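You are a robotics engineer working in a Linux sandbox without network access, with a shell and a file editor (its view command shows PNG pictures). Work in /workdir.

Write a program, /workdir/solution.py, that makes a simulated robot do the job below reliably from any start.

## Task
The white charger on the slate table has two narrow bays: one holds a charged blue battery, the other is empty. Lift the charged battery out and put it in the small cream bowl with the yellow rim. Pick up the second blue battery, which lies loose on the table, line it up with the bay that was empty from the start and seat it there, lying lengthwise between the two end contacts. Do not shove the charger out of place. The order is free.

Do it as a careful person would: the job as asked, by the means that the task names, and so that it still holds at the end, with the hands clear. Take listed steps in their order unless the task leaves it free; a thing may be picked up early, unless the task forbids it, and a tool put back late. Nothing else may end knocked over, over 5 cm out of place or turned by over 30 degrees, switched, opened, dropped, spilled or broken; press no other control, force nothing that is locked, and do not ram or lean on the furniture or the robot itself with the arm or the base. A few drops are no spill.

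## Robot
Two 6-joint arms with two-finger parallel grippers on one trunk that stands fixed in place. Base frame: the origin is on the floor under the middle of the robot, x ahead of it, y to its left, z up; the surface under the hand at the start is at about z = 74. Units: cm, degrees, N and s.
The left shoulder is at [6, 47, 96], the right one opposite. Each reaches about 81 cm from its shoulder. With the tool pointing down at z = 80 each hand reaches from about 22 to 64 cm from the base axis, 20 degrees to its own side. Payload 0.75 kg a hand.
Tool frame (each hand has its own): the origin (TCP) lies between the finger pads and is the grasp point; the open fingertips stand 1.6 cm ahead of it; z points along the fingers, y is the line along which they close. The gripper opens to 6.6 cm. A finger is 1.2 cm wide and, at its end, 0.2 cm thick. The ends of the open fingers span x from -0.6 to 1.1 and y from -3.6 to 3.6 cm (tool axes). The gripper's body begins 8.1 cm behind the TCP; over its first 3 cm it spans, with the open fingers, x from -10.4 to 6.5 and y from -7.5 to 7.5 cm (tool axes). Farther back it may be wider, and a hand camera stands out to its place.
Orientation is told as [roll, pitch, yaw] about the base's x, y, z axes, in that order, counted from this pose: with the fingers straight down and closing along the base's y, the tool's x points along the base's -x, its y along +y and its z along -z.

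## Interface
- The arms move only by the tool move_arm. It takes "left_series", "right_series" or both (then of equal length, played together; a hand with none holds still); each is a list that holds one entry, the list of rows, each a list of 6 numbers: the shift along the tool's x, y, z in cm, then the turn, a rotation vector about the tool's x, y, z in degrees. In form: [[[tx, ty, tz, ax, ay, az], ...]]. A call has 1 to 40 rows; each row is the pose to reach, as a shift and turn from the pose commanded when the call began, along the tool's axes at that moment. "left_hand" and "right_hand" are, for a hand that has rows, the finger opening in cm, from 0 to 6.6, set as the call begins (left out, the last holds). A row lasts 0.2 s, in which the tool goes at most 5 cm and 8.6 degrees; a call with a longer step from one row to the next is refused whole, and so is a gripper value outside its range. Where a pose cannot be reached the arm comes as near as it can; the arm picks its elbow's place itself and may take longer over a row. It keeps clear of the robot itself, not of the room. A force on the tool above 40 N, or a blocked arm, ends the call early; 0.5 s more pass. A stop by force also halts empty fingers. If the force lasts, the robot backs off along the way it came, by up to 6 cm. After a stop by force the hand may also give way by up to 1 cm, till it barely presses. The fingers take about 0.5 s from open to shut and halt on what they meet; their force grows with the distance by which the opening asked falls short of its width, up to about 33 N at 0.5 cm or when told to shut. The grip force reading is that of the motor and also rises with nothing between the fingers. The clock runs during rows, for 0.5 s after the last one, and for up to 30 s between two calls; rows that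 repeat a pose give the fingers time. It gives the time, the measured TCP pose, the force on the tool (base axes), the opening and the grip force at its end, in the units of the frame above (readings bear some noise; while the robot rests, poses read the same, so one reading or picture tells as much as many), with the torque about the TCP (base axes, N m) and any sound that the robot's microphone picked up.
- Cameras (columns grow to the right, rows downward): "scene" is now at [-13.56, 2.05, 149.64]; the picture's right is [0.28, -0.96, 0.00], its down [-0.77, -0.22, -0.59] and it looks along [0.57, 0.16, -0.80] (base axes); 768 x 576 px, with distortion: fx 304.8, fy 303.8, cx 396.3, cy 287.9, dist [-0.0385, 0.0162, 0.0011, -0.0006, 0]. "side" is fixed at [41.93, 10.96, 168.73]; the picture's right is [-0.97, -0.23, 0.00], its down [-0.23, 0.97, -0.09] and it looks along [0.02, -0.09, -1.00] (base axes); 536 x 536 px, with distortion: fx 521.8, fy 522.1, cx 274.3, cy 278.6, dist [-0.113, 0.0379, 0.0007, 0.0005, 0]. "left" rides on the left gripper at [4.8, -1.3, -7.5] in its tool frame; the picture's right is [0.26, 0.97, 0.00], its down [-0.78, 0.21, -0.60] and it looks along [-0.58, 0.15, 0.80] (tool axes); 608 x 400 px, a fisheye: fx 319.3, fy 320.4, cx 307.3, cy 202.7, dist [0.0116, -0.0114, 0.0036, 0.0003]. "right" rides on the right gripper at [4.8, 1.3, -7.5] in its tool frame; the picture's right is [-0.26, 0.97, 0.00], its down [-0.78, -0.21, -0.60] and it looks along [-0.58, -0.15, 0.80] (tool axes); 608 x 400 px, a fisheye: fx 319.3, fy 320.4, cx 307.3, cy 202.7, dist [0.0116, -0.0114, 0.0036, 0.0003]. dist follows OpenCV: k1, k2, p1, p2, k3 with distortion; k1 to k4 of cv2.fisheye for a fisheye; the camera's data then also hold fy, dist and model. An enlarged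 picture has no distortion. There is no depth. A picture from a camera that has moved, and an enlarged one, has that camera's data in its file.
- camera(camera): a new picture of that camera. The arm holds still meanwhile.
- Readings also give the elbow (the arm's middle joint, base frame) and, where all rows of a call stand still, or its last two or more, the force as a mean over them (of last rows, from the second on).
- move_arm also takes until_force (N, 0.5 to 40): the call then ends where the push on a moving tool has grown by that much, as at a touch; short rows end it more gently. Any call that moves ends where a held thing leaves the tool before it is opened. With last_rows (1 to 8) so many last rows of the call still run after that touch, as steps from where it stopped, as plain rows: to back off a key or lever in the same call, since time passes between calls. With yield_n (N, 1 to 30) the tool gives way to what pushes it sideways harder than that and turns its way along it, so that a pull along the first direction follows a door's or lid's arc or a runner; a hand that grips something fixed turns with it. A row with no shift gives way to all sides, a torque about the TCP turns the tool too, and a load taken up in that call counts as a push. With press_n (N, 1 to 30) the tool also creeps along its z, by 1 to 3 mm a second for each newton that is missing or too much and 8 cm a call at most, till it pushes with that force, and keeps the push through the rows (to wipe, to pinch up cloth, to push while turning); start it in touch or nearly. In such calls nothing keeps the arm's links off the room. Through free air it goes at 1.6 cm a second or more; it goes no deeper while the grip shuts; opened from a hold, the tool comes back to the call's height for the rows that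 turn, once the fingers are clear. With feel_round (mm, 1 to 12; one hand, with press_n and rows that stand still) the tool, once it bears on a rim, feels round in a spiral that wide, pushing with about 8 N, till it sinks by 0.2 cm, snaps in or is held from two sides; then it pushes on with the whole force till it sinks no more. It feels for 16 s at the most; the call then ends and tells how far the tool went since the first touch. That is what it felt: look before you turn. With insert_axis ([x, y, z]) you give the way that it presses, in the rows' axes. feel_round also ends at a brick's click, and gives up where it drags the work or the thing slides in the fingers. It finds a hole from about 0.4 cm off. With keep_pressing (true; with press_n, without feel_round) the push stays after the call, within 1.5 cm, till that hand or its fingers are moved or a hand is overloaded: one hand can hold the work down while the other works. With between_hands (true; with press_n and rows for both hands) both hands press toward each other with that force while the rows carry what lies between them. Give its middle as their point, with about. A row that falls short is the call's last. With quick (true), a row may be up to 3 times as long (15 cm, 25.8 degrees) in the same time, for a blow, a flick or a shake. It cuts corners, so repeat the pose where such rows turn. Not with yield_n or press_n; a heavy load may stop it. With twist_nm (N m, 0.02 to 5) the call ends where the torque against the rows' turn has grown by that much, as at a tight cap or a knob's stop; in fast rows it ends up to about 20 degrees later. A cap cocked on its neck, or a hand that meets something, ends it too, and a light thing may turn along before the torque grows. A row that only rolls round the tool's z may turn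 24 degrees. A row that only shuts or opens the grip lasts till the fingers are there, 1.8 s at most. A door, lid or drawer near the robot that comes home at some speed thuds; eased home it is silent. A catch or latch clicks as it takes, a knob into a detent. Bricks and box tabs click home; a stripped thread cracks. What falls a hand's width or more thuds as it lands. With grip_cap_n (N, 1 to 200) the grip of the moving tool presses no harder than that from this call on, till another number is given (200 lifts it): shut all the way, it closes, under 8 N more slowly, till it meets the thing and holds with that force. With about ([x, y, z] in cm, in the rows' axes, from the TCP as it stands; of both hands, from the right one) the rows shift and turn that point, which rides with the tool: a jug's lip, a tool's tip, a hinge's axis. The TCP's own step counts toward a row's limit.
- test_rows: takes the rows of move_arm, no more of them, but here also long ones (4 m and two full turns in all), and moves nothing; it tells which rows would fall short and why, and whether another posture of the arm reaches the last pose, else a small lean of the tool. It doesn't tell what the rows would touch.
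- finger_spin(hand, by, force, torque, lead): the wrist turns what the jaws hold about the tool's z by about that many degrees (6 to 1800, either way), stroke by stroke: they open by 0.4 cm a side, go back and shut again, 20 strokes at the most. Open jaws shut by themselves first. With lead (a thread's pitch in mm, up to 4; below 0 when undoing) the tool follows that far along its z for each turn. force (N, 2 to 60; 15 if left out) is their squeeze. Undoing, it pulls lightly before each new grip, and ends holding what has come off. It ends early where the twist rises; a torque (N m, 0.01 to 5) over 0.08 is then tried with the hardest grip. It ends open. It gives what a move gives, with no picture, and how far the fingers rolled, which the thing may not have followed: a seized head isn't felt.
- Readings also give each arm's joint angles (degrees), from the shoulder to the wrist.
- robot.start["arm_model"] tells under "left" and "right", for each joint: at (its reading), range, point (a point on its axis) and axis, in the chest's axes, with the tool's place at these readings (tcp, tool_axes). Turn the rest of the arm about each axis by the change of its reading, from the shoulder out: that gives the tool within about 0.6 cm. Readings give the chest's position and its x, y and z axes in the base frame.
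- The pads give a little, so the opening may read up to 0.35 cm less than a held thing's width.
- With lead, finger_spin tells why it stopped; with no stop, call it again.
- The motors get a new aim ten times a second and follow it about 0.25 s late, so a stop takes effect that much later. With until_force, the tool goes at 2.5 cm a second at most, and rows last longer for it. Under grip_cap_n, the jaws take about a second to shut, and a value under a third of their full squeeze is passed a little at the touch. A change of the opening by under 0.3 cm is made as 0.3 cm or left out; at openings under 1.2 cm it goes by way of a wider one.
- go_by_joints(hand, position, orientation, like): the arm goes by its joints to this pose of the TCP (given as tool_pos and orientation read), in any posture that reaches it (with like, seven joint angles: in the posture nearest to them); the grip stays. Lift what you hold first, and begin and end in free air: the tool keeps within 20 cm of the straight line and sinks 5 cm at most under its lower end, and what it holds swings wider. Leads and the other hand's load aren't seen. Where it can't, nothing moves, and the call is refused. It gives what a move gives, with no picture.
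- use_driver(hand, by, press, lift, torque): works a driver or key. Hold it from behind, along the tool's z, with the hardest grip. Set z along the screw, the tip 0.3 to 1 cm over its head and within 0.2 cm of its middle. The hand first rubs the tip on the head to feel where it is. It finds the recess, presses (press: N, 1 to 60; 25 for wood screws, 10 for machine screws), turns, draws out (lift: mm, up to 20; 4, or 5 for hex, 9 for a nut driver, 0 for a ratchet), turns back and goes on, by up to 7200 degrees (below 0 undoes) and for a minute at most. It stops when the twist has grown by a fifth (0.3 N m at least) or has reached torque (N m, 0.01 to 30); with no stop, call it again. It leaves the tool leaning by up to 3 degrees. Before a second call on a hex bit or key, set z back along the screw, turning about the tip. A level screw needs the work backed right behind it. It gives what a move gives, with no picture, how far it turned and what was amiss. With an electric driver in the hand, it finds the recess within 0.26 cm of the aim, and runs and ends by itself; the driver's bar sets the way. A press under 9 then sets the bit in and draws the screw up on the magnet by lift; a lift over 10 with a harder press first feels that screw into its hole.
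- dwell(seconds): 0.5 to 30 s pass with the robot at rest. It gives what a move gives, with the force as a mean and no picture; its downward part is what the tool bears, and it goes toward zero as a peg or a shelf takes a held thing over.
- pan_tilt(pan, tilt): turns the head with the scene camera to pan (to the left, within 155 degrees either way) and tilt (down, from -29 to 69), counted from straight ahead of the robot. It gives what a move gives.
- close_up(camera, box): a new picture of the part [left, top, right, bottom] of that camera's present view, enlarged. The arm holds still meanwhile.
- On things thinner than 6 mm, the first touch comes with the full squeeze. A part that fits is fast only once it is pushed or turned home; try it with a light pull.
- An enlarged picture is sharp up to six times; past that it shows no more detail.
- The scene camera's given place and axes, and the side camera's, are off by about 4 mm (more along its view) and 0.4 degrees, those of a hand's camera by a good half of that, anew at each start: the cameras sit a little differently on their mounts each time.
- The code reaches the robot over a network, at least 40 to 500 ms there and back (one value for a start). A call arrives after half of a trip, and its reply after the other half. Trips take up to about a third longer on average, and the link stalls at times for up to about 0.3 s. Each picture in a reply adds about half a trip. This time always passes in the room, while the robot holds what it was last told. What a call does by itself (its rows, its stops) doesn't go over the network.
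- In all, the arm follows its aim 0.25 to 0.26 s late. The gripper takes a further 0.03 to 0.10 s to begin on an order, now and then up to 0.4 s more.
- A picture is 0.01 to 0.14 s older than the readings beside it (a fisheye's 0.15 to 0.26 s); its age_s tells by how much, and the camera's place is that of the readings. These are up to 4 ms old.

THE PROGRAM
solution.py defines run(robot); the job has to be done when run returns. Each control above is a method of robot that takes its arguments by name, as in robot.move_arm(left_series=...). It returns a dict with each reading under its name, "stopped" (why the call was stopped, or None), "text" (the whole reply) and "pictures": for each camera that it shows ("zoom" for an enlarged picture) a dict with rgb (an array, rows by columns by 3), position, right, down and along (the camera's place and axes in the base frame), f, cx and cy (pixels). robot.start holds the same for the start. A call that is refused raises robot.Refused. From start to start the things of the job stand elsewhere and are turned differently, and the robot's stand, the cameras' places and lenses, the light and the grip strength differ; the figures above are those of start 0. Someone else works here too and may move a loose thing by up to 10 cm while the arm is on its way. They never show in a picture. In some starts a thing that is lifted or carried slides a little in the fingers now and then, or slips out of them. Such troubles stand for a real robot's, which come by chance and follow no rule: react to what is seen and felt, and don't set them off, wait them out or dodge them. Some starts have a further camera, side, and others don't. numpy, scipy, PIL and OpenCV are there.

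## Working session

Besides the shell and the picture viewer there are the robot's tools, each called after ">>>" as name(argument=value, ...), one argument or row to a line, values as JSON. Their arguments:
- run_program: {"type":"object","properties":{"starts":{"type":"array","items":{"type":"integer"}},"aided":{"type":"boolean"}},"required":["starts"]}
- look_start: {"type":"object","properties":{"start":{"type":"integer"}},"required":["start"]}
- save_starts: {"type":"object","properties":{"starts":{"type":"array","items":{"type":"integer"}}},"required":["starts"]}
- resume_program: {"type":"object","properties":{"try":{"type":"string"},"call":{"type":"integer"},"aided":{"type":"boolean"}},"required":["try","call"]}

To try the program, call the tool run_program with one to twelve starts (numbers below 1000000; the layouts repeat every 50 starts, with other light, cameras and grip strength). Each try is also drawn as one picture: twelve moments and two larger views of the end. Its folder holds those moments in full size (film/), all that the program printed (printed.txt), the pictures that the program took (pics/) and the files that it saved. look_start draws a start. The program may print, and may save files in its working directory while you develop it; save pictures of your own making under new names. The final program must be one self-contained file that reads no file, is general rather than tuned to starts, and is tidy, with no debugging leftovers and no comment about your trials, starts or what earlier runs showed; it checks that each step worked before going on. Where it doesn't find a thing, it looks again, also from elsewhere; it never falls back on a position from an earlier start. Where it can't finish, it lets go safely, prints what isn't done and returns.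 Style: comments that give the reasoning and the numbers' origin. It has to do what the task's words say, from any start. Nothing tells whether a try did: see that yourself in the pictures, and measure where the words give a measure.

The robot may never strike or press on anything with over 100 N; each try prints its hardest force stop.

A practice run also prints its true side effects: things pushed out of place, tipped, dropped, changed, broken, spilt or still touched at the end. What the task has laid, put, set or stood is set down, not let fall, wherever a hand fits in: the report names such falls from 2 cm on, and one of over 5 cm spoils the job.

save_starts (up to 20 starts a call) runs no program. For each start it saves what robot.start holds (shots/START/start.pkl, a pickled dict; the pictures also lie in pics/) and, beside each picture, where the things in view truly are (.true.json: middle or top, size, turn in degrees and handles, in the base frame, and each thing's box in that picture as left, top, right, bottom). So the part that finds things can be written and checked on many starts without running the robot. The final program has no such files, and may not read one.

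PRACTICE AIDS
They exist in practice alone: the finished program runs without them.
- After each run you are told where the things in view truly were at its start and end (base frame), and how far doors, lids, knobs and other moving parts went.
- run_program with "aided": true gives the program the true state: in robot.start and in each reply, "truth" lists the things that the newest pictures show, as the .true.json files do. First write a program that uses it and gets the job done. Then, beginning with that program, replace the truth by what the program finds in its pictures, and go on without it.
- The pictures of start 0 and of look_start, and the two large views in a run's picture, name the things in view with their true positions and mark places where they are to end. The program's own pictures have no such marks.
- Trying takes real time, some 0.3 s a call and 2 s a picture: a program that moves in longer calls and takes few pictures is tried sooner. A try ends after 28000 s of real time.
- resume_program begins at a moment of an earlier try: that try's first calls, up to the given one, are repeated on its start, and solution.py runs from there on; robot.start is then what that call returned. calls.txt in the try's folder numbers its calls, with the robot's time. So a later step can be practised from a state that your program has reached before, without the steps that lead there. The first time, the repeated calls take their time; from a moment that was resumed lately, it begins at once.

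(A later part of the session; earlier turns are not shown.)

```bash
cd /workdir && cat src/b_vision.py
```

```text
# ---- Pictures -----------------------------------------------------------------------
class View:
    """A picture, the camera's pose (x right, y down, z along) and what blocks its sight."""

    def __init__(self, picture, pose=None, solids=()):
        self.lens = picture
        axes = np.array([picture["right"], picture["down"], picture["along"]]).T
        told = frame(Rotation.from_matrix(axes).as_matrix(), picture["position"])
        self.pose = told if pose is None else pose
        self.solids = list(solids)
        # Slate and charger are both grey, so the median tint is the camera's colour cast.
        rgb = picture["rgb"].astype(np.float32)
        some = rgb[::4, ::4].reshape(-1, 3)
        some = some[(some.mean(1) > 40) & (some.max(1) < 245)]
        if len(some):
            rgb /= np.median(some / some.mean(1, keepdims=True), axis=0)
        self.rgb = rgb

    @property
    def eye(self):
        return self.pose[:3, 3]

    def pixels(self, points, pose=None):
        lens = self.lens
        x, y, z = np.moveaxis(apply(inv(self.pose if pose is None else pose), points), -1, 0)
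        if lens.get("model") == "fisheye":
            r = np.hypot(x, y) + 1e-12
            angle = np.arctan2(r, z)
            gain = angle * np.polyval([*lens["dist"][::-1], 1], angle ** 2) / r
            x, y = x * gain, y * gain
        else:
            x, y = x / np.maximum(z, 1e-3), y / np.maximum(z, 1e-3)
            if lens.get("dist") is not None:
                k1, k2, p1, p2, k3 = lens["dist"]
                r2 = x * x + y * y
                gain = np.polyval([k3, k2, k1, 1], r2)
                x, y = (x * gain + 2 * p1 * x * y + p2 * (r2 + 2 * x * x),
                        y * gain + 2 * p2 * x * y + p1 * (r2 + 2 * y * y))
        return np.stack([lens["cx"] + lens["f"] * x,
                         lens["cy"] + lens.get("fy", lens["f"]) * y], -1)

    def px_per_cm(self, point):
        return self.lens["f"] / np.linalg.norm(point - self.eye)

    def covers(self, pixels):
        size = np.array(self.rgb.shape[1::-1])
        return ((pixels > 3) & (pixels < size - 4)).all(-1)

    def sees(self, points):
        flat = points.reshape(-1, 3)
        seen = self.covers(self.pixels(flat)) & unhidden(flat, self.eye, self.solids)
        return seen.reshape(points.shape[:-1])

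    def colours(self, pixels, blur=0):
        rgb = cv2.GaussianBlur(self.rgb, (0, 0), blur) if blur > 0.4 else self.rgb
        pixels = pixels.astype(np.float32)
        return cv2.remap(rgb, pixels[..., 0], pixels[..., 1], cv2.INTER_LINEAR,
                         borderMode=cv2.BORDER_REPLICATE)

    def from_above(self, area, z, step):
        """The picture laid on the plane at height z: grid points, colours, visibility."""
        xs, ys = (np.arange(low, high, step) for low, high in area)
        grid = np.stack(np.meshgrid(xs, ys, [z], indexing="ij"), -1)[:, :, 0]
        seen = self.sees(grid)
        middle = grid[seen].mean(0) if seen.any() else grid.mean((0, 1))
        return grid, self.colours(self.pixels(grid), 0.4 * step * self.px_per_cm(middle)), seen

    def box_round(self, points, square):
        """A box in this picture that holds the points, for an enlargement."""
        pixels, size = self.pixels(points), np.array(self.rgb.shape[1::-1])
        low, high = pixels.min(0), pixels.max(0)
        span = np.maximum(high - low, size[0] / 6)      # sharp up to six times
        span = np.minimum(span.max(), size.min()) if square else np.minimum(span, size)
        low = np.clip((low + high - span) / 2, 0, size - span)
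        return [int(v) for v in (*low, *(low + span))]


def along_sight(view, point, z):
    """The point at height z that the view shows in the same place."""
    return view.eye + (point - view.eye) * (z - view.eye[2]) / (point[2] - view.eye[2])


def around(place, radius):
    return [(v - radius, v + radius) for v in place[:2]]


# Tints are taken relative to brightness, which makes them hold in light and shade.
def bright(c):
    return c.mean(-1)


def green(c):
    return (c[..., 1] - (c[..., 0] + c[..., 2]) / 2) / (bright(c) + 10)


def blue(c):
    return (c[..., 2] - c[..., 0]) / (bright(c) + 10)


def yellow(c):
    return (np.minimum(c[..., 0], c[..., 1]) - c[..., 2]) / (bright(c) + 10)


# Kinds of edge: each rates the step from the colour inside an outline to that outside.
def dark_edge(inner, outer):
    return (bright(outer) - bright(inner)) * (bright(inner) < 0.85 * bright(outer))


def light_edge(inner, outer):
    return dark_edge(outer, inner)


def green_edge(inner, outer):
    return (bright(outer) - bright(inner)) * (green(inner) - green(outer) > 0.012)


def band_edge(inner, outer):
    """The cell's white band: brighter than the table, and creamier than the charger."""
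    brighter = bright(outer) < 0.85 * bright(inner)
    return np.linalg.norm(inner - outer, axis=-1) * (brighter | (blue(outer) - blue(inner) > 0.015))


def blue_edge(inner, outer):
    return np.linalg.norm(inner - outer, axis=-1) * (blue(inner) - blue(outer) > 0.05)


# ---- Outlines: rows of points, each with its tangent, outward direction and kind ------
def line(a, b, outward, kind, count):
    a, b = np.array(a, float), np.array(b, float)
    points = a + (b - a) * (np.arange(count)[:, None] + 0.5) / count
    return (points, np.tile(unit(b - a), (count, 1)), np.tile(outward, (count, 1)),
            np.full(count, kind))


def rod_side(a, b, radius, outward, kind, count, eye):
    """The line along which a rod with the axis a-b turns away from the eye."""
    points, along, _, kinds = line(a, b, outward, kind, count)
    to_eye = eye - points[0] - along[0] * ((eye - points[0]) @ along[0])
    sideways = unit(np.cross(along[0], to_eye))
    sideways *= np.sign(sideways @ outward)
    lean = min(radius / np.linalg.norm(to_eye), 0.99)
    normal = unit(to_eye) * lean + sideways * np.sqrt(1 - lean ** 2)
    return points + radius * normal, along, np.tile(normal, (count, 1)), kinds


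def arc(centre, u, v, radius, half_angle, kind, count, outward=None):
    angle = np.radians(half_angle * ((2 * np.arange(count)[:, None] + 1) / count - 1))
    radial = np.cos(angle) * u + np.sin(angle) * v
    return (centre + radius * radial, np.cos(angle) * v - np.sin(angle) * u,
            radial if outward is None else np.tile(outward, (count, 1)), np.full(count, kind))


def joined(parts):
    return [np.concatenate(column) for column in zip(*parts)]


def charger_outline(eye, first_eye):
    """Display, lamps and the body's rounded top edges. Edges that face the camera are
    left out; first_eye decides which, so that the list stays the same during a fit."""
    (near, far), (half_x, half_y), r = DISPLAY_X, CHARGER_HALF, EDGE_R
    parts = []
    for s, x in ((-1, near), (1, far)):
        parts.append(line([x, 0.1 - DISPLAY_Y, 0], [x, DISPLAY_Y - 0.1, 0], s * EX, green_edge, 24))
        parts.append(line([near + 0.1, s * DISPLAY_Y, 0], [far - 0.1, s * DISPLAY_Y, 0],
                          s * EY, green_edge, 12))
        lamp = np.array([LAMP_X, s * LAMP_Y, 0])
        rim = arc(lamp, EX, EY, LAMP_R, 180, dark_edge, 16)
        rim[0][:, 2] = LAMP_H * (rim[2] @ (first_eye - lamp) < 0)   # its far side stands up
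        parts.append(rim)
        if s * first_eye[1] < half_y:
            y, x = s * (half_y - r), half_x - r - 0.2
            parts.append(rod_side([-x, y, -r], [x, y, -r], r, s * EY + 0.3 * EZ,
                                  light_edge, 36, eye))
        if s * first_eye[0] < half_x:
            x, y = s * (half_x - r), half_y - r - 0.2
            parts.append(rod_side([x, -y, -r], [x, y, -r], r, s * EX + 0.3 * EZ,
                                  light_edge, 30, eye))
    return joined(parts)


def cell_outline(eye, first_eye):
    """Both sides, the near half of the band's border, and of each end the half that
    stands against the background: the far one if the end's face is in sight."""
    facing = unit(eye * [0, 1, 1])
    across = np.cross(EX, facing)
    parts = [arc(EX * BAND_X, facing, across, CELL_R, 60, blue_edge, 14, -EX)]
    for s, kind in ((1, blue_edge), (-1, band_edge)):
        half = -facing if s * first_eye[0] > CELL_HALF else facing
        parts.append(arc(s * EX * CELL_HALF, half, across, CELL_R, 60, kind, 14, s * EX))
    for side in (across, -across):
        parts.append(rod_side(EX * (BAND_X + 0.1), EX * (CELL_HALF - 0.1), CELL_R, side,
                              blue_edge, 22, eye))
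        parts.append(rod_side(EX * (0.1 - CELL_HALF), EX * (BAND_X - 0.1), CELL_R, side,
                              band_edge, 6, eye))
    return joined(parts)


def finger_outline(_, __):
    """The ends of the wide open fingers as their own camera sees them."""
    parts = []
    for s in (1, -1):
        outer = np.array([TIP_HALF, s * (WIDE_OPEN / 2 + TIP_THICK), 0])
        near, far = corners((TIP_HALF, -TIP_HALF), [s * WIDE_OPEN / 2], [0])
        back, pad = np.array([0.198, s * 0.439, -1]), np.array([-0.333, s * 0.088, -1])
        parts += [line(outer + 0.15 * back, outer + 2.6 * back, s * EY, dark_edge, 20),
                  line(outer, near, EZ, dark_edge, 3),
                  line(near - 0.1 * EX, far + 0.1 * EX, -s * EY, dark_edge, 8),
                  line(far + 0.15 * pad, far + 3 * pad, -s * EY, dark_edge, 20)]
    return joined(parts)


def finger_solids(hand, opening):
    """Each finger as a wedge and the block behind it, from three of its cross-sections."""
    solids = []
    for s in (1, -1):
        tip, root, base = (corners(xs, s * (opening / 2 + np.array(ys)), [z]) for xs, ys, z in (
            ((-0.55, 0.55), (0, 0.2), 0.05), ((-2.05, 1.5), (0.4, 2.3), -4.5),
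            ((-2.1, 1.5), (0.85, 4.0), -9.7)))
        knuckle = corners((-2.05, 1.5), [s * (opening / 2 + 3.4)], [-4.5])
        solids += [solid(apply(hand, np.vstack(part))) for part in ((tip, root), (root, knuckle, base))]
    return solids


def bay_solids(charger):
    """The contacts at the ends of both bays, and the rails along their sides."""
    (half_x, half_y), wall = BAY_HALF, np.array([0, WALL])
    boxes = []
    for y, s in itertools.product((BAY_Y, -BAY_Y), (1, -1)):
        boxes += [corners(BAY_X + s * (half_x + wall), (y - half_y, y + half_y), (0, CONTACT_H + 0.05)),
                  corners((BAY_X - half_x, BAY_X + half_x), y + s * (half_y + wall), (0, RAIL_H + 0.05))]
    return [solid(apply(charger, box)) for box in boxes]


def cell_solid(cell):
    return solid(apply(cell, corners((-2.7, 2.7), (-0.85, 0.85), (-0.85, 0.85))))


# ---- Fitting an outline to the edges in pictures --------------------------------------
def find_edges(view, pixels, normals, kinds, reach):
    """Along each normal, the offset of the best edge of its kind within reach (pixels)."""
    step = max(0.5, reach / 30)
    count = int(reach / step) + 8
    offsets = np.arange(-count, count + 1) * step
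    lines = pixels[:, None] + offsets[:, None] * normals[:, None]
    along = normals[:, None, ::-1] * [-1, 1]
    colours = np.mean([view.colours(lines + k * along) for k in range(-2, 3)], axis=0)
    taps = np.arange(-7, 8)
    weights = np.maximum(taps, 0) * np.exp(-taps ** 2 / 12.5)   # half a Gaussian's slope
    outer = correlate1d(colours, weights / weights.sum(), axis=1)
    inner = correlate1d(colours, weights[::-1] / weights.sum(), axis=1)
    rating = np.zeros(colours.shape[:2])
    for kind in set(kinds):
        rating[kinds == kind] = kind(inner[kinds == kind], outer[kinds == kind])
    best = 8 + np.argmax((rating * np.exp(-0.5 * (offsets / reach) ** 2))[:, 8:-8], axis=1)
    before, peak, after = (rating[np.arange(len(best)), best + k] for k in (-1, 0, 1))
    between = 0.5 * (before - after) / np.minimum(before - 2 * peak + after, -1e-6)
    found = (peak > 4) & (best > 8) & (best < len(offsets) - 9)     # 4 is above the grain
    return offsets[best] + step * np.clip(between, -1, 1), found


def fit(views, outline, guess, spread, reach):
    """Move a thing from its guessed pose until its outline lies on the pictures' edges.

    spread says how far the guess may be off, as shift and turn along the thing's own
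    axes; reach (cm) is how far edges are sought at first. Returns the pose and the
    number of outline points that lie on an edge and that are in sight.
    """
    spread = np.array(spread, float)
    first_eyes = [apply(inv(guess), view.eye) for view in views]

    def pose_at(x):
        return guess @ nudged(np.eye(4), x)

    def shape(x, k):
        pose = pose_at(x)
        points, along, outward, kinds = outline(apply(inv(pose), views[k].eye), first_eyes[k])
        return apply(pose, points), along @ pose[:3, :3].T, outward @ pose[:3, :3].T, kinds

    def misses(x):
        return np.concatenate([
            ((views[k].pixels(shape(x, k)[0]) - edge) * normals).sum(1)[found]
            for k, (edge, normals, found) in enumerate(matches)])

    x = np.zeros(6)
    widest = max(3.0, reach * max(view.px_per_cm(guess[:3, 3]) for view in views))
    for pixel_reach in [widest, *np.geomspace(widest, 3, 6), 3]:
        matches, in_sight = [], 0
        for k, view in enumerate(views):
            points, along, outward, kinds = shape(x, k)
            pixels = view.pixels(points)
            normals = unit(view.pixels(points + 0.01 * along) - pixels)[:, ::-1] * [-1, 1]
            side = ((view.pixels(points + 0.01 * outward) - pixels) * normals).sum(1)
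            normals *= np.where(side < 0, -1, 1)[:, None]
            offsets, found = find_edges(view, pixels, normals, kinds, pixel_reach)
            seen = view.sees(points)
            in_sight += seen.sum()
            matches.append((pixels + offsets[:, None] * normals, normals, found & seen))
        miss = misses(x)
        slopes = np.stack([(misses(x + 1e-3 * e) - miss) / 1e-3 for e in np.eye(6)], 1)
        step = np.zeros(6)
        for scale in np.geomspace(pixel_reach, max(pixel_reach / 5, 0.8), 6):
            weight = (1 + ((miss + slopes @ step) / scale) ** 2) ** -2 / max(scale, 1) ** 2
            step = -np.linalg.solve(slopes.T @ (weight[:, None] * slopes) + np.diag(spread ** -2),
                                    slopes.T @ (weight * miss) + x / spread ** 2)
        x += step
    return pose_at(x), int((np.abs(misses(x)) < 1.3).sum()), int(in_sight)


# ---- Finding things from scratch ------------------------------------------------------
def fit_charger(view, guesses, spread, reach):
    """The charger's pose, or None unless a fair part of its outline is in sight and
    nearly all of that lies on edges."""
    fits = [fit([view], charger_outline, guess, spread, reach) for guess in guesses]
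    good = [(2 * hits - in_sight, pose) for pose, hits, in_sight in fits
            if hits >= max(60, 0.72 * in_sight)]
    return max(good, key=lambda pair: pair[0])[1] if good else None


def charger_guesses(view, area):
    """The best matches of the charger's top view, in brightness and in green, one for
    each of a few different headings."""
    step, half = 0.4, 23        # the pattern is 18 cm wide: the body and some table
    grid, colours, seen = view.from_above(area, TABLE_Z + CHARGER_H, step)
    if seen.sum() < 500:
        return []
    pure = green(colours) - abs(blue(colours)) / 2      # neither the rim's yellow nor a cell's teal
    maps = [np.where(seen, m, np.median(m[seen])).astype(np.float32)
            for m in (np.log(bright(colours) + 10), np.clip(pure, -0.02, 0.08))]
    offsets = np.stack(np.mgrid[-half:half + 1, -half:half + 1], -1) * step
    matches = []
    for yaw in range(0, 360, 6):
        x, y = np.moveaxis(offsets @ turn(EZ * yaw)[:2, :2], -1, 0)
        body = (abs(x) < CHARGER_HALF[0]) & (abs(y) < CHARGER_HALF[1])
        display = (x > DISPLAY_X[0]) & (x < DISPLAY_X[1]) & (abs(y) < DISPLAY_Y)
        lamps = np.hypot(x - LAMP_X, abs(y) - LAMP_Y) < LAMP_R + 0.1
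        score = sum(cv2.matchTemplate(m, pattern.astype(np.float32), cv2.TM_CCOEFF_NORMED)
                    for m, pattern in zip(maps, (body - 0.3 * display - lamps, display)))
        i, j = np.unravel_index(np.argmax(score), score.shape)
        matches.append((score[i, j], yaw, grid[i + half, j + half]))
    best = []
    for _, yaw, place in sorted(matches, key=lambda match: -match[0]):
        if all(abs(wrap(yaw - other)) > 40 for other, _ in best):
            best.append((yaw, place))
    return [level(place, yaw) for yaw, place in best[:4]]


def find_charger(view, area):
    """Display and lamps look the same after half a turn, so each guess is tried both ways."""
    ways = np.eye(4), level([2 * LAMP_X, 0, 0], 180)
    guesses = [guess @ way for guess in charger_guesses(view, area) for way in ways]
    return fit_charger(view, guesses, [1, 1, 1, 4, 4, 4], 1.0)


def find_bowl(view, area):
    """The bowl's foot: where a circle of its size is yellower than just outside of it."""
    step = 0.25
    grid, colours, seen = view.from_above([(a - 9, b + 9) for a, b in area],
                                          TABLE_Z + BOWL_H, step)
    tint = cv2.dilate(yellow(colours), np.ones((3, 3)))     # the rim is thin
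    edge = int(9 / step)

    def ring(image, radius, angle):
        i, j = edge + np.round(radius / step * np.array([np.cos(angle), np.sin(angle)])).astype(int)
        return image[i:i + len(image) - 2 * edge, j:j + image.shape[1] - 2 * edge]

    votes = voters = 0
    for angle in np.linspace(0, 2 * np.pi, 48, endpoint=False):
        both = ring(seen, BOWL_R - 0.3, angle) & ring(seen, BOWL_R + 1.2, angle)
        rise = ring(tint, BOWL_R - 0.3, angle) - ring(tint, BOWL_R + 1.2, angle)
        votes = votes + both * np.clip(rise / 0.25, -1, 1)
        voters = voters + both
    score = cv2.GaussianBlur(votes / np.maximum(voters, 20), (0, 0), 1.5)
    i, j = np.unravel_index(np.argmax(score), score.shape)
    if score[i, j] < 0.5:
        return None
    return level(grid[i + edge, j + edge] - EZ * BOWL_H, 0)


def blue_spots(view, area, z):
    """The middles of patches that are bluer than their surroundings, largest first."""
    step = 0.25
    grid, colours, seen = view.from_above(area, z, step)
    tint = np.clip(128 + 100 * blue(colours), 0, 255).astype(np.uint8)
    excess = (tint.astype(float) - np.maximum(cv2.medianBlur(tint, 31), 120)) / 100
    mask = (seen & (excess > 0.2)).astype(np.uint8)
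    mask = cv2.morphologyEx(mask, cv2.MORPH_CLOSE, np.ones((3, 3)))     # bridge highlights
    count, labels = cv2.connectedComponents(mask)
    patches = sorted((grid[labels == k] for k in range(1, count)), key=len, reverse=True)
    # The blue part covers 5 cm2, more when seen aslant and less when partly hidden.
    return [p.mean(0) for p in patches if 1.2 < len(p) * step ** 2 < 20]


def on_cell(view, poses, xs, ys):
    """Colours and visibility of points so far along and across each of the cells."""
    poses = np.array(poses)
    centre, axis = poses[:, None, :3, 3], poses[:, None, :3, 0]
    across = unit(np.cross(axis, view.eye - centre))
    x, y = corners(xs, ys, [0])[:, :2].T[:, :, None]
    height = np.sqrt(np.maximum(CELL_R ** 2 - y ** 2, 0))
    points = centre + x * axis + y * across + height * np.cross(across, axis)
    blur = 0.08 * view.px_per_cm(poses[0, :3, 3])
    return view.colours(view.pixels(points), blur), view.sees(points)


def cell_likeness(view, poses):
    """For each pose, up to 1: blue where a cell there would be blue, and not round it."""
    def blue_share(xs, ys):
        colours, seen = on_cell(view, poses, xs, ys)
        blueness = np.clip((blue(colours) - 0.08) / 0.2, 0, 1)
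        return (blueness * seen).sum(1) / np.maximum(seen.sum(1), 0.4 * seen.shape[1])

    body, on_top = np.linspace(BAND_X + 0.2, CELL_HALF - 0.2, 8), (-0.45, 0, 0.45)
    ends = BAND_X - 0.6, BAND_X - 0.25, CELL_HALF + 0.25, CELL_HALF + 0.6
    return blue_share(body, on_top) - 0.5 * (blue_share(body, (-1, 1)) + blue_share(ends, on_top))


def flipped(cell):
    """The cell with the same blue part, but with its white end on the other side."""
    return cell @ level([BAND_X + CELL_HALF, 0, 0], 180)


def find_cells(view, area, z):
    """The cells that lie level at about this height, the clearest first. The white end
    is taken to be the brighter one, which may be wrong on anything but the dark table."""
    blue_middle, found = (BAND_X + CELL_HALF) / 2, []
    for spot in blue_spots(view, area, z)[:6]:
        poses = [level(spot, yaw) @ frame(place=[x - blue_middle, y, 0]) for yaw, x, y in
                 corners(range(0, 180, 8), np.arange(-0.9, 1, 0.3), (-0.25, 0, 0.25))]
        likeness = cell_likeness(view, poses)
        cell = poses[np.argmax(likeness)]
        both = [cell, flipped(cell)]
        glow = bright(on_cell(view, both, (-2.1, -1.8, -1.5), (-0.3, 0, 0.3))[0]).mean(1)
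        if likeness.max() > 0.4 and all(apart(cell, other) > 1.3 for _, other in found):
            found.append((likeness.max(), both[np.argmax(glow)]))
    return [cell for _, cell in sorted(found, key=lambda pair: -pair[0])]


def fit_cell(view, guess, changes, spread, either_way=False):
    """A cell's exact pose, or None. The outline is fitted from the guess, and also from
    that one of the changes to it which suits the colours best."""
    poses = [guess @ nudged(np.eye(4), change) for change in changes]
    size = np.linalg.norm(changes / np.maximum(abs(changes).max(0), 1e-6), axis=1)
    starts = [guess, poses[np.argmax(cell_likeness(view, poses) - 0.06 * size)]]
    if either_way:
        starts.append(flipped(starts[1]))
    pose, hits, in_sight = max((fit([view], cell_outline, start, spread, 0.4) for start in starts),
                               key=lambda result: result[1])
    return pose if hits >= max(25, 0.5 * in_sight) else None


def refind_cell(view, guess, on_charger=False, either_way=False):
    """The exact pose of a cell that is within about a centimetre of the guess, or None.
    On the charger the rails blur its sides, and with them its distance, so it is taken
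    to have the guess's height and tilt."""
    changes = corners(np.arange(-1.5, 1.6, 0.25), np.arange(-0.75, 0.8, 0.25), [0],
                      [0], [0], range(-10, 11, 5))
    height, tilt = (0.01, 0.1) if on_charger else (0.5, 6)
    return fit_cell(view, guess, changes, [0.5, 0.5, height, 0.01, tilt, 6], either_way)


def find_cells_in_depth(views, area, heights):
    """The exact poses of cells that two views show, level or not. The ends of a guess
    from one view are slid along its lines of sight until they suit the other view too."""
    fits = []
    for view in views:
        for guess in find_cells(view, area, np.median(heights)):
            tracks = [[along_sight(view, apply(guess, s * CELL_HALF * EX), z) for z in heights]
                      for s in (-1, 1)]
            poses = [rolled(frame(np.outer(unit(b - a), EX), (a + b) / 2), 0)
                     for a, b in itertools.product(*tracks)]
            best = poses[np.argmax(sum(cell_likeness(v, poses) for v in views))]
            fits += [fit(views, cell_outline, start, [0.5, 0.5, 0.5, 0.01, 6, 6], 0.4)
                     for start in (best, flipped(best))]
    cells = []
    for cell, hits, in_sight in sorted(fits, key=lambda result: -result[1]):
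        if hits >= max(40, 0.5 * in_sight) and all(apart(cell, other) > 2 for other in cells):
            cells.append(cell)
    return cells
```

```bash
cd /workdir && cat src/c_arm.py
```

```text
# ---- The arms -----------------------------------------------------------------------
JOINTS = [0, 1, 3, 4, 5, 6]     # waist, shoulder, elbow, forearm, wrist, roll
SHOULDER, WRIST = np.array([[0, 1, 0, 0, 0, 0], [0, 0, 0, 1, 1, 1]])
TIP = frame(place=TIP_IN_TOOL)


def leaning(yaw, pitch):
    """Hand axes with the fingers pointing down, but leaning toward the yaw's direction."""
    return turn(EZ * yaw) @ turn(EY * -pitch) @ DOWN


def span(grip):
    """What a grip takes between the fingers: the cell's diameter, or else its length."""
    return 2 * (CELL_R if abs(grip[1, 0]) < 0.7 else CELL_HALF)


class Arm:
    """One arm with its camera. Two errors lie between a command and the fingers: friction
    makes each joint lag its aim, and each joint truly stands a little off its reading."""

    def __init__(self, robot, name, readings, both_arms):
        self.robot, self.name, self.readings, self.both_arms = robot, name, readings, both_arms
        self.side = 1 if name == "left" else -1
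        model = readings["arm_model"][name]
        chest = frame(np.array(readings["chest axes"]).T, readings["chest position"])
        self.home = np.array(model["at"])[JOINTS]
        self.points = apply(chest, model["point"])[JOINTS]
        self.axes = unit(np.array(model["axis"])[JOINTS]) @ chest[:3, :3].T
        tool_axes = Rotation.from_matrix(np.array(model["tool_axes"]).T).as_matrix()
        self.home_hand = chest @ frame(tool_axes, model["tcp"]) @ TIP
        self.low, self.high = np.array(model["range"])[JOINTS].T + [[2], [-2]]
        self.low[[2, 4]] = 30, 10   # elbow and wrist stay clear of their singular, straight poses
        self.offsets = np.zeros(6)          # true minus read angles
        self.shift = np.zeros(3)            # takes up the head camera's error
        self.calibrated = False
        self.aim, self.aim_known = self.joints + self.usual_lags(self.joints).mean(0), False
        self.held = None                    # pose of a held cell in the hand frame
        self.lens = readings["pictures"][name]
        self.camera = inv(self.hand) @ View(self.lens).pose

    def reading(self, key):
        return np.array(self.readings[f"{self.name}_{key}"])

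    @property
    def joints(self):
        return self.reading("joint angles")[JOINTS]

    # -- kinematics
    def forward(self, angles):
        """The hand's pose, and how it changes per degree of each joint."""
        pose, points, axes = np.eye(4), [], []
        for point, axis, angle in zip(self.points, self.axes, angles - self.home):
            points.append(apply(pose, point))
            axes.append(pose[:3, :3] @ axis)
            rotation = turn(axis * angle)
            pose = pose @ frame(rotation, point - rotation @ point)
        pose = pose @ self.home_hand
        return pose, np.hstack([np.radians(np.cross(axes, pose[:3, 3] - points)), axes]).T

    @property
    def slopes(self):
        return self.forward(self.joints + self.offsets)[1]

    def hand_at(self, joints):
        return shifted(self.forward(joints + self.offsets)[0], self.shift)

    def rounding(self):
        """Angles read to 0.1 degrees only, the tool's place to 0.1 mm: this is the rest."""
        return self.reading("tool_pos") - (self.forward(self.joints)[0] @ inv(TIP))[:3, 3]

    @property
    def hand(self):
        return shifted(self.hand_at(self.joints), self.rounding())

    def joints_for(self, hand, near=None):
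        """The joint readings for a hand pose (Newton's method), or None if out of reach."""
        hand = shifted(hand, -self.shift)
        wrist = apply(hand @ inv(self.home_hand), self.points[4])
        if np.linalg.norm(wrist - self.points[1]) > 60:         # 60.6 with a straight elbow
            return None
        angles = (self.home if near is None else near) + self.offsets
        for _ in range(30):
            pose, slopes = self.forward(angles)
            step = np.linalg.lstsq(slopes, change_between(pose, hand), rcond=None)[0]
            angles = wrap(angles + step * min(1, 30 / (abs(step).max() + 1e-9)))
            angles[[2, 4]] = np.maximum(angles[[2, 4]], (20, 5))
            if abs(step).max() < 0.03:
                joints = angles - self.offsets
                return joints if ((joints > self.low) & (joints < self.high)).all() else None
        return None

    def strain(self, hand):
        """0 for an easy posture, 1 or more where just enough room for corrections is left.
        The elbow counts most: near full stretch, moves and force readings get erratic."""
        joints = self.joints_for(hand)
        if joints is None:
            return np.inf
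        room = np.minimum(joints - self.low, self.high - joints) - [5, 2, 8, 5, 6, 12]
        if room.min() < 0:
            return np.inf
        return np.maximum(1 - room / [20, 8, 27, 90, 25, 40], 0) ** 2 @ [1, 1, 5, 1, 1, 1]

    def correct(self, seen, true):
        """A thing that seemed to be at one pose is at another, and so is the hand. The
        blame is shared by how far off each part usually is: the wrist's joints most."""
        goal = true @ inv(seen) @ self.hand
        doubt = np.array([0.6, 0.5, 0.5, 2.5, 2.5, 2.5, 0.6, 0.6, 0.3])
        for _ in range(3):
            slopes = np.hstack([self.slopes, np.eye(6, 3)])
            step = doubt * (np.linalg.pinv(slopes * doubt) @ change_between(self.hand, goal))
            self.offsets, self.shift = self.offsets + step[:6], self.shift + step[6:]

    # -- moving
    def usual_lags(self, joints):
        """Aim minus angle for falling and for rising angles, measured in small steps.
        Shoulder and elbow also sag, and the shoulder's friction grows with its load."""
        reach = np.linalg.norm((self.forward(joints)[0][:3, 3] - self.points[1])[:2])
        return np.array([[-0.15, -0.2 - 0.049 * reach, -0.75, -0.2, -0.25, -0.22],
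                         [0.15, 0.25 - 0.011 * reach, 0.05, 0.2, 0.2, 0.22]])

    def send(self, aims, **options):
        """Command joint aims as rows, split up to keep under 5 cm and 8.6 degrees a row."""
        def tool(aim):
            return self.forward(aim)[0] @ inv(TIP)

        steps = [self.aim]
        for aim in aims:
            change = change_between(tool(steps[-1]), tool(aim))
            extra = int(max(np.linalg.norm(change[:3]) / 4.4, np.linalg.norm(change[3:]) / 7.6))
            steps += list(np.linspace(steps[-1], aim, extra + 2)[1:])
        for first in range(1, len(steps), 40):
            origin, part = inv(tool(self.aim)), steps[first:first + 40]
            rows = [change_between(np.eye(4), origin @ tool(aim)).tolist() for aim in part]
            reply = self.robot.move_arm(**{f"{self.name}_series": [rows]}, **options)
            self.readings.update(reply)
            self.aim = part[-1]
            if reply["stopped"] or abs(self.aim - self.joints).max() > 8:
                for arm in self.both_arms:      # a stop sets both aims to the readings
                    arm.aim, arm.aim_known = arm.joints, False
                raise Trouble(f"the {self.name} arm was stopped: {reply['stopped']}")

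    def drive(self, goals):
        """Go through joint readings, one a row, with each aim ahead by the joint's lag.
        A joint that is stuck beyond its usual lag keeps half the excess, to come free.
        One that is to stand still gets none, or the others' motion would shake it loose."""
        joints, aims = self.joints, []
        still = (abs(np.array(goals) - joints) <= 0.04).all(0)
        lags = np.where(still, self.usual_lags(joints).mean(0), self.aim - joints)
        for goal in goals:
            moves = abs(goal - joints) > 0.04
            falling, rising = self.usual_lags(goal)
            needed = np.where(goal > joints, np.maximum(rising, (rising + lags) / 2),
                              np.minimum(falling, (falling + lags) / 2))
            lags, joints = np.where(moves, needed, lags), np.where(moves, goal, joints)
            aims.append(joints + lags)
        self.send(aims + 2 * aims[-1:])     # two more rows to come to rest

    def follow(self, hands):
        goals, rounding = [self.joints], self.rounding()
        for hand in hands:
            goals.append(self.joints_for(shifted(hand, -rounding), goals[-1]))
            if goals[-1] is None:
                raise Trouble(f"the {self.name} arm cannot reach along its way")
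        self.drive(goals[1:])

    def move(self, goal, pace=0.6):
        """A straight move of at most pace cm a row."""
        start = self.hand
        change = change_between(start, goal)
        length = max(np.linalg.norm(change[:3]), np.linalg.norm(change[3:]) / 4)
        self.follow([nudged(start, change * share) for share in eased(length / pace)])

    def inch(self, goal, joints=SHOULDER + WRIST):
        """A short move, or only some joints' part in it. Waist and elbow, whose friction
        would blur it, stand still, at the price of a slight tilt."""
        used, served, step = [1, 3, 4, 5], [0, 1, 2, 5], np.zeros(6)
        step[used] = np.linalg.solve(self.slopes[np.ix_(served, used)],
                                     change_between(self.hand, goal)[served])
        step *= joints
        self.drive([self.joints + step * share for share in eased(abs(step).max() / 0.6)])

    def above(self, goal, height):
        """The pose from which the shoulder alone brings the hand down to the goal. That is
        the surest way down, as the wrist's joints stick and slip by 0.7 mm or so."""
        return nudged(goal, self.slopes[:, 1] / self.slopes[2, 1] * height)

    def is_above(self, goal, along, across):
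        """Whether that way would end within so much of the goal, along and across the cell."""
        miss = change_between(self.above(goal, self.hand[2, 3] - goal[2, 3]), self.hand)
        x, y, _ = miss[:3] @ turn(EZ * heading(goal[:3, 0]))
        return abs(x) < along and abs(y) < across and abs(miss[5]) < 1.5

    def line_up(self, goal, along, across):
        for _ in range(6):
            if self.is_above(goal, along, across):
                break
            self.inch(goal, WRIST)

    def settle_aim(self):
        """Rows are relative to the last aim, which is unknown at first and after a stop.
        One absolute move, on the spot and in free air, makes it known."""
        if not self.aim_known:
            tool = self.forward(self.aim)[0] @ inv(TIP)
            angles = Rotation.from_matrix(tool[:3, :3] @ DOWN).as_euler("xyz", degrees=True)
            self.readings.update(self.robot.go_by_joints(
                hand=self.name, position=tool[:3, 3].tolist(), orientation=angles.tolist(),
                like=self.reading("joint angles").tolist()))
            self.aim_known = True

    def set_fingers(self, opening):
        self.send([self.aim], **{f"{self.name}_hand": opening})

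    def loosen(self):
        self.held = None
        self.set_fingers(min(max(self.reading("opening"), 2 * CELL_R) + PLAY, WIDE_OPEN))

    def holds(self):
        """Whether the fingers are shut on the cell; the pads give by up to 0.35."""
        return self.held is not None and -0.55 < self.reading("opening") - span(self.held) < 0.35

    def note_hold(self, cell):
        self.held = rolled(inv(self.hand) @ cell, 0, up=-EZ)

    # -- seeing
    def solids(self):
        """The fingers. Their pads give, so on a cell they stand wider than they read."""
        return finger_solids(self.hand, max(self.reading("opening"), 2 * CELL_R + 0.02))

    def look(self, zoom_on=None):
        """A new view from the hand, enlarged on the given points if there are any."""
        pose = self.hand @ self.camera
        if zoom_on is None:
            picture = self.robot.camera(camera=self.name)["pictures"][self.name]
        else:
            box = View(self.lens, pose).box_round(zoom_on, square=True)
            picture = self.robot.close_up(camera=self.name, box=box)["pictures"]["zoom"]
        return View(picture, pose, self.solids())

    def calibrate_camera(self):
        """The camera sits some 2 mm off its given place. Its view of the fingers tells how."""
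        view = self.look()
        view.solids = []
        hand, hits, _ = fit([view], finger_outline, self.hand, [0.2, 0.2, 0.25, 0.3, 0.3, 0.3], 0.8)
        if hits >= 50:
            self.camera = inv(hand) @ view.pose
        return hits >= 50
```

```bash
cd /workdir && sed -n 1,420p src/d_job.py
```

```text
# ---- Grips and postures ---------------------------------------------------------------
# Points on the underside of the gripper's body and on its camera.
BODY = np.vstack([corners(np.linspace(-10.7, 6.2, 8), np.linspace(-7.5, 7.5, 7), [-9.7]),
                  corners((3.5, 6.0), (-2.8, 0, 2.8), [-8.4])])


def finger_backs(hand, opening):
    """Points on the outer sides of the fingers, from halfway up to past their knuckles."""
    sections = ((-1.3, 1.0), 1.25, -2.25), ((-2.05, 1.5), 3.4, -4.5), ((-2.05, 1.5), 3.7, -7)
    return apply(hand, np.vstack([corners(xs, (-opening / 2 - y, opening / 2 + y), [z])
                                  for xs, y, z in sections]))


def finger_ends(hand, opening):
    reach = opening / 2 + TIP_THICK
    return apply(hand, corners((-TIP_HALF, TIP_HALF), (-reach, reach), [0]))


def cell_bottom(cell):
    return apply(cell, corners(np.linspace(-CELL_HALF, CELL_HALF, 3), [0], [0])) - EZ * CELL_R


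def grip_for(yaw, pitch, along=0):
    """A cell's pose in a hand that leans along it. The lower corner of the fingers' ends
    comes 0.45 past the axis: well round the cell, yet short of the table."""
    lean = np.sin(np.radians(pitch))
    place = turn(EZ * yaw) @ [0.6 * lean + along, 0, TIP_HALF * abs(lean) - 0.45]
    return inv(frame(leaning(yaw, pitch), place))


def lean_cost(pitch):
    """A slight lean suits the arms best. Past 30 degrees the camera sees a cell almost end on."""
    return ((pitch - 10) / 30) ** 2 + 0.4 * max(pitch - 30, 0)


# Grips as (cost, grip). The odd ones, off the middle or by the ends, get a cell out of a
# tight spot and onto the open table.
GRIPS = [(lean_cost(pitch), grip_for(yaw, pitch))
         for pitch in (*range(5, 46, 5), 0, -10, -20, -30) for yaw in (0, 180)]
ODD_GRIPS = [(2 + lean_cost(pitch), grip_for(yaw, pitch, along))
             for pitch in (10, 20, 30, 40, -10) for yaw in (0, 180) for along in (-1.3, 1.3)
             ] + [(4, grip_for(yaw, 0)) for yaw in (90, -90)]
DETOUR, REVERSED, BRUSHING = 3, 8, 30       # the costs of these three drawbacks


def backed(hand, distance):
    return hand @ frame(place=EZ * -distance)


def kept_above(hand, z, opening):
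    """The hand, raised as far as it takes to keep its fingers above a height."""
    return shifted(hand, EZ * max(0, z - finger_ends(hand, opening)[:, 2].min()))


def with_rolls(cell, rolls, easy_roll, cost=0):
    """Ways to hold a round cell at one pose, as (cost, cell pose)."""
    return [(cost + (roll / easy_roll) ** 2, rolled(cell, roll)) for roll in rolls]


# ---- The job --------------------------------------------------------------------------
class Job:
    def __init__(self, robot):
        self.robot = robot
        self.arms, readings = [], dict(robot.start)
        self.arms += [Arm(robot, name, readings, self.arms) for name in ("left", "right")]
        self.whole_pictures = dict(robot.start["pictures"])     # for the cameras' data
        self.charger = self.bowl = None
        self.bay = None         # the loose cell's goal, in the charger frame
        self.cells = {"charged": None, "loose": None}       # where they were last seen
        self.bystander = None   # the pose of the cell that is not being handled
        self.missing = set(self.cells)
        self.false_alarms = []
        self.failed_grips = []
        self.round = 0

    def other(self, arm):
        return self.arms[arm is self.arms[0]]

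    # -- what stands where
    def on_charger(self, points, margin=0.0):
        local = apply(inv(self.charger), points)
        return (abs(local[..., :2]) < np.add(CHARGER_HALF, margin)).all(-1)

    def ground(self, points, spare=1.5):
        """The height of whatever is under the points, or at most spare to their side."""
        heights = np.full(len(points), CORD_H if self.charger is None or self.bowl is None else 0.0)
        if self.bowl is not None:
            r = np.linalg.norm(points[:, :2] - self.bowl[:2, 3], axis=1)
            wall = BOWL_FLOOR + (BOWL_H - BOWL_FLOOR) * np.minimum(r / (BOWL_R - 1), 1) ** 2
            heights = np.maximum(heights, wall * (r < BOWL_R + spare))
        if self.charger is not None:
            heights = np.maximum(heights, (CHARGER_H + CONTACT_H) * self.on_charger(points, spare))
        if self.bystander is not None:
            r = np.linalg.norm(points[:, :2] - self.bystander[:2, 3], axis=1)
            top = self.bystander[2, 3] + CELL_R - TABLE_Z
            heights = np.maximum(heights, top * (r < CELL_HALF + spare))
        return np.where(points[:, 0] < DECK_X + max(spare, 0.5), DECK_Z, TABLE_Z + heights)

    def clearance(self, points, spare=1.5):
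        return (points[:, 2] - self.ground(points, spare)).min()

    def behind_charger(self, points):
        """Where the cord may be."""
        x, y, _ = apply(inv(self.charger), points).T
        return (x > CHARGER_HALF[0]) & (x < 25) & (abs(y) < 8)

    def bay_of(self, cell):
        """The pose of the bay, in the charger frame, in which the cell is seated, or None."""
        local = inv(self.charger) @ cell
        bay = level([BAY_X, np.copysign(BAY_Y, local[1, 3]), CELL_R], 0)
        # The ends have 0.3 of play sideways. Resting on a contact lifts one by 1.2.
        straight = (abs(local[1:3, 0]) * 2 * CELL_HALF < 0.6).all()
        inside = (abs(local[:3, 3] - bay[:3, 3]) < [0.4, 0.35, 0.28]).all()
        return bay if straight and inside else None

    def done(self, name):
        if name in self.missing:
            return False
        if name == "charged":
            return apart(self.cells[name], self.bowl) < BOWL_R - 1.5
        bay = self.bay_of(self.cells[name])
        return bay is not None and apart(bay, self.bay) < 1

    # -- getting about
    def travel(self, arm, goal, margin=4.0, pace=3.0):
        """Rise to a margin above all that is on the way, cross over and come down."""
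        start, first, last = arm.hand, arm.joints, arm.joints_for(goal)
        if last is None:
            raise Trouble(f"the {arm.name} arm cannot reach its goal")
        way = goal[:3, 3] - start[:3, 3]
        rows = max(np.linalg.norm(way) / pace, abs(last - first).max() / (2.4 * pace))
        if rows < 0.5:
            return arm.move(goal)
        path, lifts, opening = [], [], arm.reading("opening")
        for share in [0, *eased(rows)]:
            # Turning as the joints would keeps the roll joint within its range.
            hand = frame(arm.hand_at(first + (last - first) * share)[:3, :3],
                         start[:3, 3] + way * share)
            points = np.vstack([apply(hand, BODY), finger_backs(hand, opening),
                                finger_ends(hand, opening)]
                               + ([] if arm.held is None else [cell_bottom(hand @ arm.held)]))
            room = self.clearance(points)
            if self.charger is not None:
                over_cord = points[self.behind_charger(points), 2] - TABLE_Z - CORD_H + margin
                room = min([room, *over_cord])
            path.append(hand)
            lifts.append(max(0, margin - room))
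        lifts = maximum_filter1d(lifts, 5)      # the arm cuts corners by a row or two
        lifts = np.minimum(np.maximum.accumulate(lifts), np.maximum.accumulate(lifts[::-1])[::-1])
        hands, height = [], 0
        for hand, lift in zip(path, lifts):
            steps = int(abs(lift - height) / pace) + 1
            hands += [shifted(hand, EZ * z) for z in np.linspace(height, lift, steps + 1)[1:]]
            height = lift
        arm.follow(hands + [shifted(goal, EZ * height * (1 - share))
                            for share in eased(height / 1.0) if height])

    def bring(self, arm, cell):
        """Carry the held cell to a pose, and low, in case it slips. One that falls on the
        charger's edges rolls far, so the way leads round the charger's front and crosses
        its top lengthwise only."""
        stops = [arm.hand @ arm.held, cell]
        if self.on_charger(np.linspace(stops[0][:3, 3], cell[:3, 3], 20), CELL_HALF).any():
            front = -CHARGER_HALF[0] - CELL_HALF - 1.8
            backs = [min(front - (inv(self.charger) @ stop)[0, 3], 0) for stop in stops]
            stops[1:1] = [shifted(stop, self.charger[:3, 0] * back)
                          for stop, back in zip(stops, backs) if back < -1]
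        for start, stop in zip(stops, stops[1:]):
            hand = stop @ inv(arm.held)
            if stop is cell or arm.strain(hand) < np.inf:
                # Heights are best known at the charger, where the hand takes its bearings.
                close = self.on_charger(np.array([start, stop])[:, :3, 3]).any()
                self.travel(arm, hand, *((0.9, 1.2) if close else (1.8, 1.8)))

    def park(self, arm):
        """High and to the side, out of the way of the other arm and of the head camera."""
        spot = frame(DOWN, [36, 36 * arm.side, 104])
        if abs(change_between(arm.hand, spot)).max() > 6:
            self.travel(arm, spot)
        arm.settle_aim()

    def tightness(self, hand, opening):
        """The cost of little room beside the fingers. They may, at worst, brush a thing."""
        backs = finger_backs(hand, opening)
        for spare, cost in (1.5, 0), (1.1, 0.3), (0.7, 1.2), (0.3, 3), (-0.6, BRUSHING):
            if self.clearance(backs, spare) > 0.3:
                return cost
        return np.inf

    def meets_contact(self, hand, grip):
        """Whether the last centimetre of a finger, open or shut, comes close to a contact."""
        sections = ((-0.6, 0, 0.6), 0.45, 0), ((-0.85, 0, 0.7), 0.85, -0.9)
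        points = np.vstack([corners(xs, span(grip) / 2 + np.array([0, y]), [z]) * [1, s, 1]
                            for xs, y, z in sections for s in (1, -1)])
        x, y, z = apply(inv(self.charger) @ hand, points).T
        return ((abs(abs(x - BAY_X) - BAY_HALF[0] - WALL / 2) < WALL / 2 + 0.3)
                & (abs(abs(y) - BAY_Y) < BAY_HALF[1] + 0.15) & (z < CONTACT_H + 0.2)).any()

    def cheapest(self, arm, held, goals):
        """Of the (cost, cell pose) goals, the best one for this arm and grip."""
        best = np.inf, None
        for cost, cell in sorted(goals, key=lambda goal: goal[0]):
            if cost >= best[0]:
                break
            hand = cell @ inv(held)
            room = self.clearance(apply(hand, BODY))
            cost += max(0, 1 - room / 3) if room > 0.7 else np.inf
            if not self.on_charger(cell[:3, 3]):
                cost += self.tightness(hand, span(held) + PLAY)
            elif self.meets_contact(hand, held):
                continue
            elif hand[:3, 0] @ self.charger[:3, 0] > 0:
                cost += 4       # the camera would miss the display, its best landmark
            for height, weight in (0, 1), (5, 0.5):
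                if cost < best[0]:
                    cost += weight * arm.strain(shifted(hand, EZ * height))
            best = min(best, (cost, cell), key=lambda goal: goal[0])
        return best

    def goal_for(self, arm, goals):
        goal = self.cheapest(arm, arm.held, goals)[1]
        if goal is None:
            raise Trouble("the cell cannot be put down the way it is held")
        return goal

    # -- looking
    def overview(self, camera):
        """The work area, enlarged from one of the fixed cameras."""
        whole = View(self.whole_pictures[camera])
        box = whole.box_round(corners(*WORK_AREA, (TABLE_Z, TABLE_Z + BOWL_H)), square=False)
        return View(self.robot.close_up(camera=camera, box=box)["pictures"]["zoom"])

    def overviews(self):
        """Views of the table: from the fixed cameras, then from the hands, high up."""
        for camera in ("scene", "side"):
            if camera in self.whole_pictures:
                for arm in self.arms:
                    self.park(arm)
                yield self.overview(camera)
        for arm in self.arms:
            for x, y, yaw in ((22, 26, 0), (24, 6, 0), (40, 14, -40), (48, 28, -20), (40, 22, -130)):
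                self.travel(arm, frame(leaning(yaw * arm.side, 0), [x + 6, y * arm.side, 94]))
                yield arm.look()
            self.park(arm)

    def bowl_has_moved(self):
        """A glance with the head camera. If an arm hides the bowl, nothing is learnt."""
        bowl = find_bowl(self.overview("scene"), around(self.bowl[:3, 3], 12))
        if bowl is None or apart(bowl, self.bowl) < 2:
            return False
        self.bowl = bowl
        return True

    def solids(self):
        return self.arms[0].solids() + self.arms[1].solids() + bay_solids(self.charger)

    def take_bearings(self, arm, view, search=False):
        """Fit the charger in a hand's view. That tells where the hand truly is or, if
        this is known already and the difference is large, where the charger has gone."""
        seen = None
        if arm.calibrated:
            view.solids = self.solids() + [cell_solid(a.hand @ a.held) for a in self.arms
                                           if a.held is not None]
            seen = fit_charger(view, [self.charger], [0.5, 0.5, 0.5, 2, 2, 2], 0.7)
        if seen is None and search:
            view.solids = arm.solids()
            seen = find_charger(view, around(self.charger[:3, 3], 20))
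        if seen is not None and not arm.calibrated:
            if (abs(change_between(seen, self.charger)) > [5, 5, 5, 12, 12, 12]).any():
                seen = None     # twice what the joints' errors can explain
        if seen is not None:
            if arm.calibrated and apart(seen, self.charger) > 1.2:
                self.charger_is_at(seen[:3, 3], heading(seen[:3, 0]))
            arm.correct(seen, self.charger)
            arm.calibrated = True
        view.pose, view.solids = arm.hand @ arm.camera, self.solids()
        return seen is not None

    def charger_is_at(self, place, yaw):
        charger = level([*place[:2], TABLE_Z + CHARGER_H], yaw)
        for name, cell in self.cells.items():
            if cell is not None and self.on_charger(cell[:3, 3]):
                self.cells[name] = charger @ inv(self.charger) @ cell
        self.charger = charger

    def look(self, arm):
        view = arm.look()
        if self.on_charger(arm.hand[:3, 3], 1):
            self.take_bearings(arm, view)
        view.solids = self.solids()
        return view

    def inspect(self, arm):
        """An enlarged view of the charger from the arm's side, with bearings taken."""
        middle, posts = apply(self.charger, [BAY_X / 2, 0, 0]), []
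        slant = (0, 0, 15, -15)[self.round % 4]     # what keeps failing may work from elsewhere
        for across, off_square in itertools.product((90, -90), range(-45, 46, 15)):
            # From 30 cm and 42 degrees up, the sight passes under the other gripper's body.
            yaw = heading(self.charger[:3, 0]) + across + off_square
            rotation = leaning(yaw, 33)
            eye = middle + turn(EZ * yaw) @ [-22.3, 0, 20.1]
            post = frame(rotation, eye - rotation @ arm.camera[:3, 3])
            posts.append((arm.strain(post) + ((off_square - slant) / 15) ** 2, post))
        cost, post = min(posts, key=lambda option: option[0])
        if cost == np.inf:
            raise Trouble(f"the {arm.name} camera cannot get a view of the charger")
        if abs(change_between(arm.hand, post)).max() > 6:
            self.travel(arm, post)
        # Uncalibrated, the camera may be 6 degrees off, which is 3 cm at this distance.
        for spare in (1 if arm.calibrated else 4, 10):
            half_x, half_y = np.add(CHARGER_HALF, spare)
            box = corners((-half_x, half_x), (-half_y, half_y), (0, 3))
            view = arm.look(apply(self.charger, box))
            if self.take_bearings(arm, view, search=True):
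                return view
        raise Trouble("the charger is not where it was")

    def cells_on_charger(self):
        """Seen from both sides: a cell that has slipped may lie aslant on rails or
        contacts, or lean from the charger's edge down to the table."""
        views = [self.inspect(arm) for arm in self.arms]
        heights = self.charger[2, 3] + CELL_R + np.r_[-CHARGER_H, -1, 0:CONTACT_H:4j]
        cells = find_cells_in_depth(views, around(self.charger[:3, 3], 9), heights)
        return [cell for cell in cells if cell[2, 3] > TABLE_Z + CELL_R + 0.4]

    def cells_elsewhere(self, view):
        """The cells on the table or in the bowl. From afar, a glint may pass for one."""
        for cell in find_cells(view, WORK_AREA, TABLE_Z + CELL_R):
            if self.on_charger(along_sight(view, cell[:3, 3], cell[2, 3] + CHARGER_H)):
                continue
            if apart(cell, self.bowl) < BOWL_R:
                cell[:3, 3] = along_sight(view, cell[:3, 3], cell[2, 3] + BOWL_FLOOR)
            if view.lens.get("model") == "fisheye":
                if refind_cell(view, cell, either_way=True) is not None:
                    yield cell
            elif all(apart(cell, spot) > 2 for spot in self.false_alarms):
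                yield cell

    def survey(self):
        """Find everything afresh, with more and more views until it is found."""
        for_charger, for_bowl, for_cells = itertools.tee(self.overviews(), 3)
        for view in for_charger:
            seen = find_charger(view, WORK_AREA)
            if seen is not None:    # a picture tells direction better than distance
                top = along_sight(view, seen[:3, 3], TABLE_Z + CHARGER_H)
                self.charger_is_at(top, heading(seen[:3, 0]))
                break
        else:
            raise Trouble("the charger is nowhere to be seen")
        for view in for_bowl:
            bowl = find_bowl(view, WORK_AREA)
            if bowl is not None:
                self.bowl = bowl
                break
        else:
            raise Trouble("the bowl is nowhere to be seen")
        cells = self.cells_on_charger()
        while len(cells) < 2 and (view := next(for_cells, None)):
            for cell in self.cells_elsewhere(view):
                if all(apart(cell, other) > 3 for other in cells):
                    cells.append(cell)
        self.tell_apart(cells[:2])

    def tell_apart(self, cells):
        """The cells look alike. At first the charged one is the one in a bay; later each
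        is the one nearer to where it was last seen or held."""
        if self.bay is None:
            bays = [self.bay_of(cell) for cell in cells]
            if len(cells) < 2 or bays[0] is None or bays[1] is not None:
                raise Trouble("there is not one cell in a bay and one on the table")
            self.bay = level(bays[0][:3, 3] * [1, -1, 1],
                             180 * (cells[0][:3, 0] @ self.charger[:3, 0] < 0))
            names = "charged", "loose"
        else:
            names = min(itertools.permutations(self.cells, len(cells)), key=lambda names: sum(
                apart(self.cells[name], cell) for name, cell in zip(names, cells)))
        self.cells.update(zip(names, cells))
        self.missing = set(self.cells) - set(names)

    def cell_near(self, arm, expected, radius=0):
        """The exact pose of the cell that is expected here, or at most radius away."""
        view, guesses = self.look(arm), [expected]
        if radius:
            found = find_cells(view, around(expected[:3, 3], radius + 4), expected[2, 3])
            guesses = [cell for cell in sorted(found, key=lambda cell: apart(cell, expected))
                       if not self.on_charger(cell[:3, 3])
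                       and apart(cell, self.bystander) > 2.5] + guesses
        for guess in guesses:
            cell = refind_cell(view, guess, self.on_charger(expected[:3, 3]), radius > 0)
            if cell is not None and apart(cell, expected) < radius + 2:
                return cell
        raise Trouble("the cell is not where it was expected")

    def check_hold(self, arm):
        """Measure how the cell sits in the fingers, where it may have slid or swung."""
        if not arm.holds():
            raise Trouble("the cell is not in the fingers")
        view = self.look(arm)
        changes = corners(np.arange(-1.5, 1.6, 0.25), [0], (-0.4, 0, 0.4),
                          [0], range(-30, 31, 6), [0])
        cell = fit_cell(view, arm.hand @ arm.held, changes, [0.5, 0.1, 0.4, 0.01, 8, 2])
        if cell is not None:
            arm.note_hold(cell)
        return view

    def watch(self, arm):
        """The held cell's pose in the charger frame. Its own hand looks along it, the
        other hand across it, and both take their bearings from the charger."""
        across, along = self.inspect(self.other(arm)), self.check_hold(arm)
        across.solids = self.solids()
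        cell, hits, in_sight = fit([along, across], cell_outline, arm.hand @ arm.held,
                                   [0.3, 0.2, 0.3, 0.01, 4, 2], 0.25)
        if hits < 0.45 * in_sight:
            raise Trouble("the held cell cannot be made out")
        arm.note_hold(cell)
        return inv(self.charger) @ cell

    # -- where a cell may go, as lists of (cost, cell pose)
    def final_goals(self, name):
        """The bowl's middle, or the bay: the same way round as the charged cell lay."""
```

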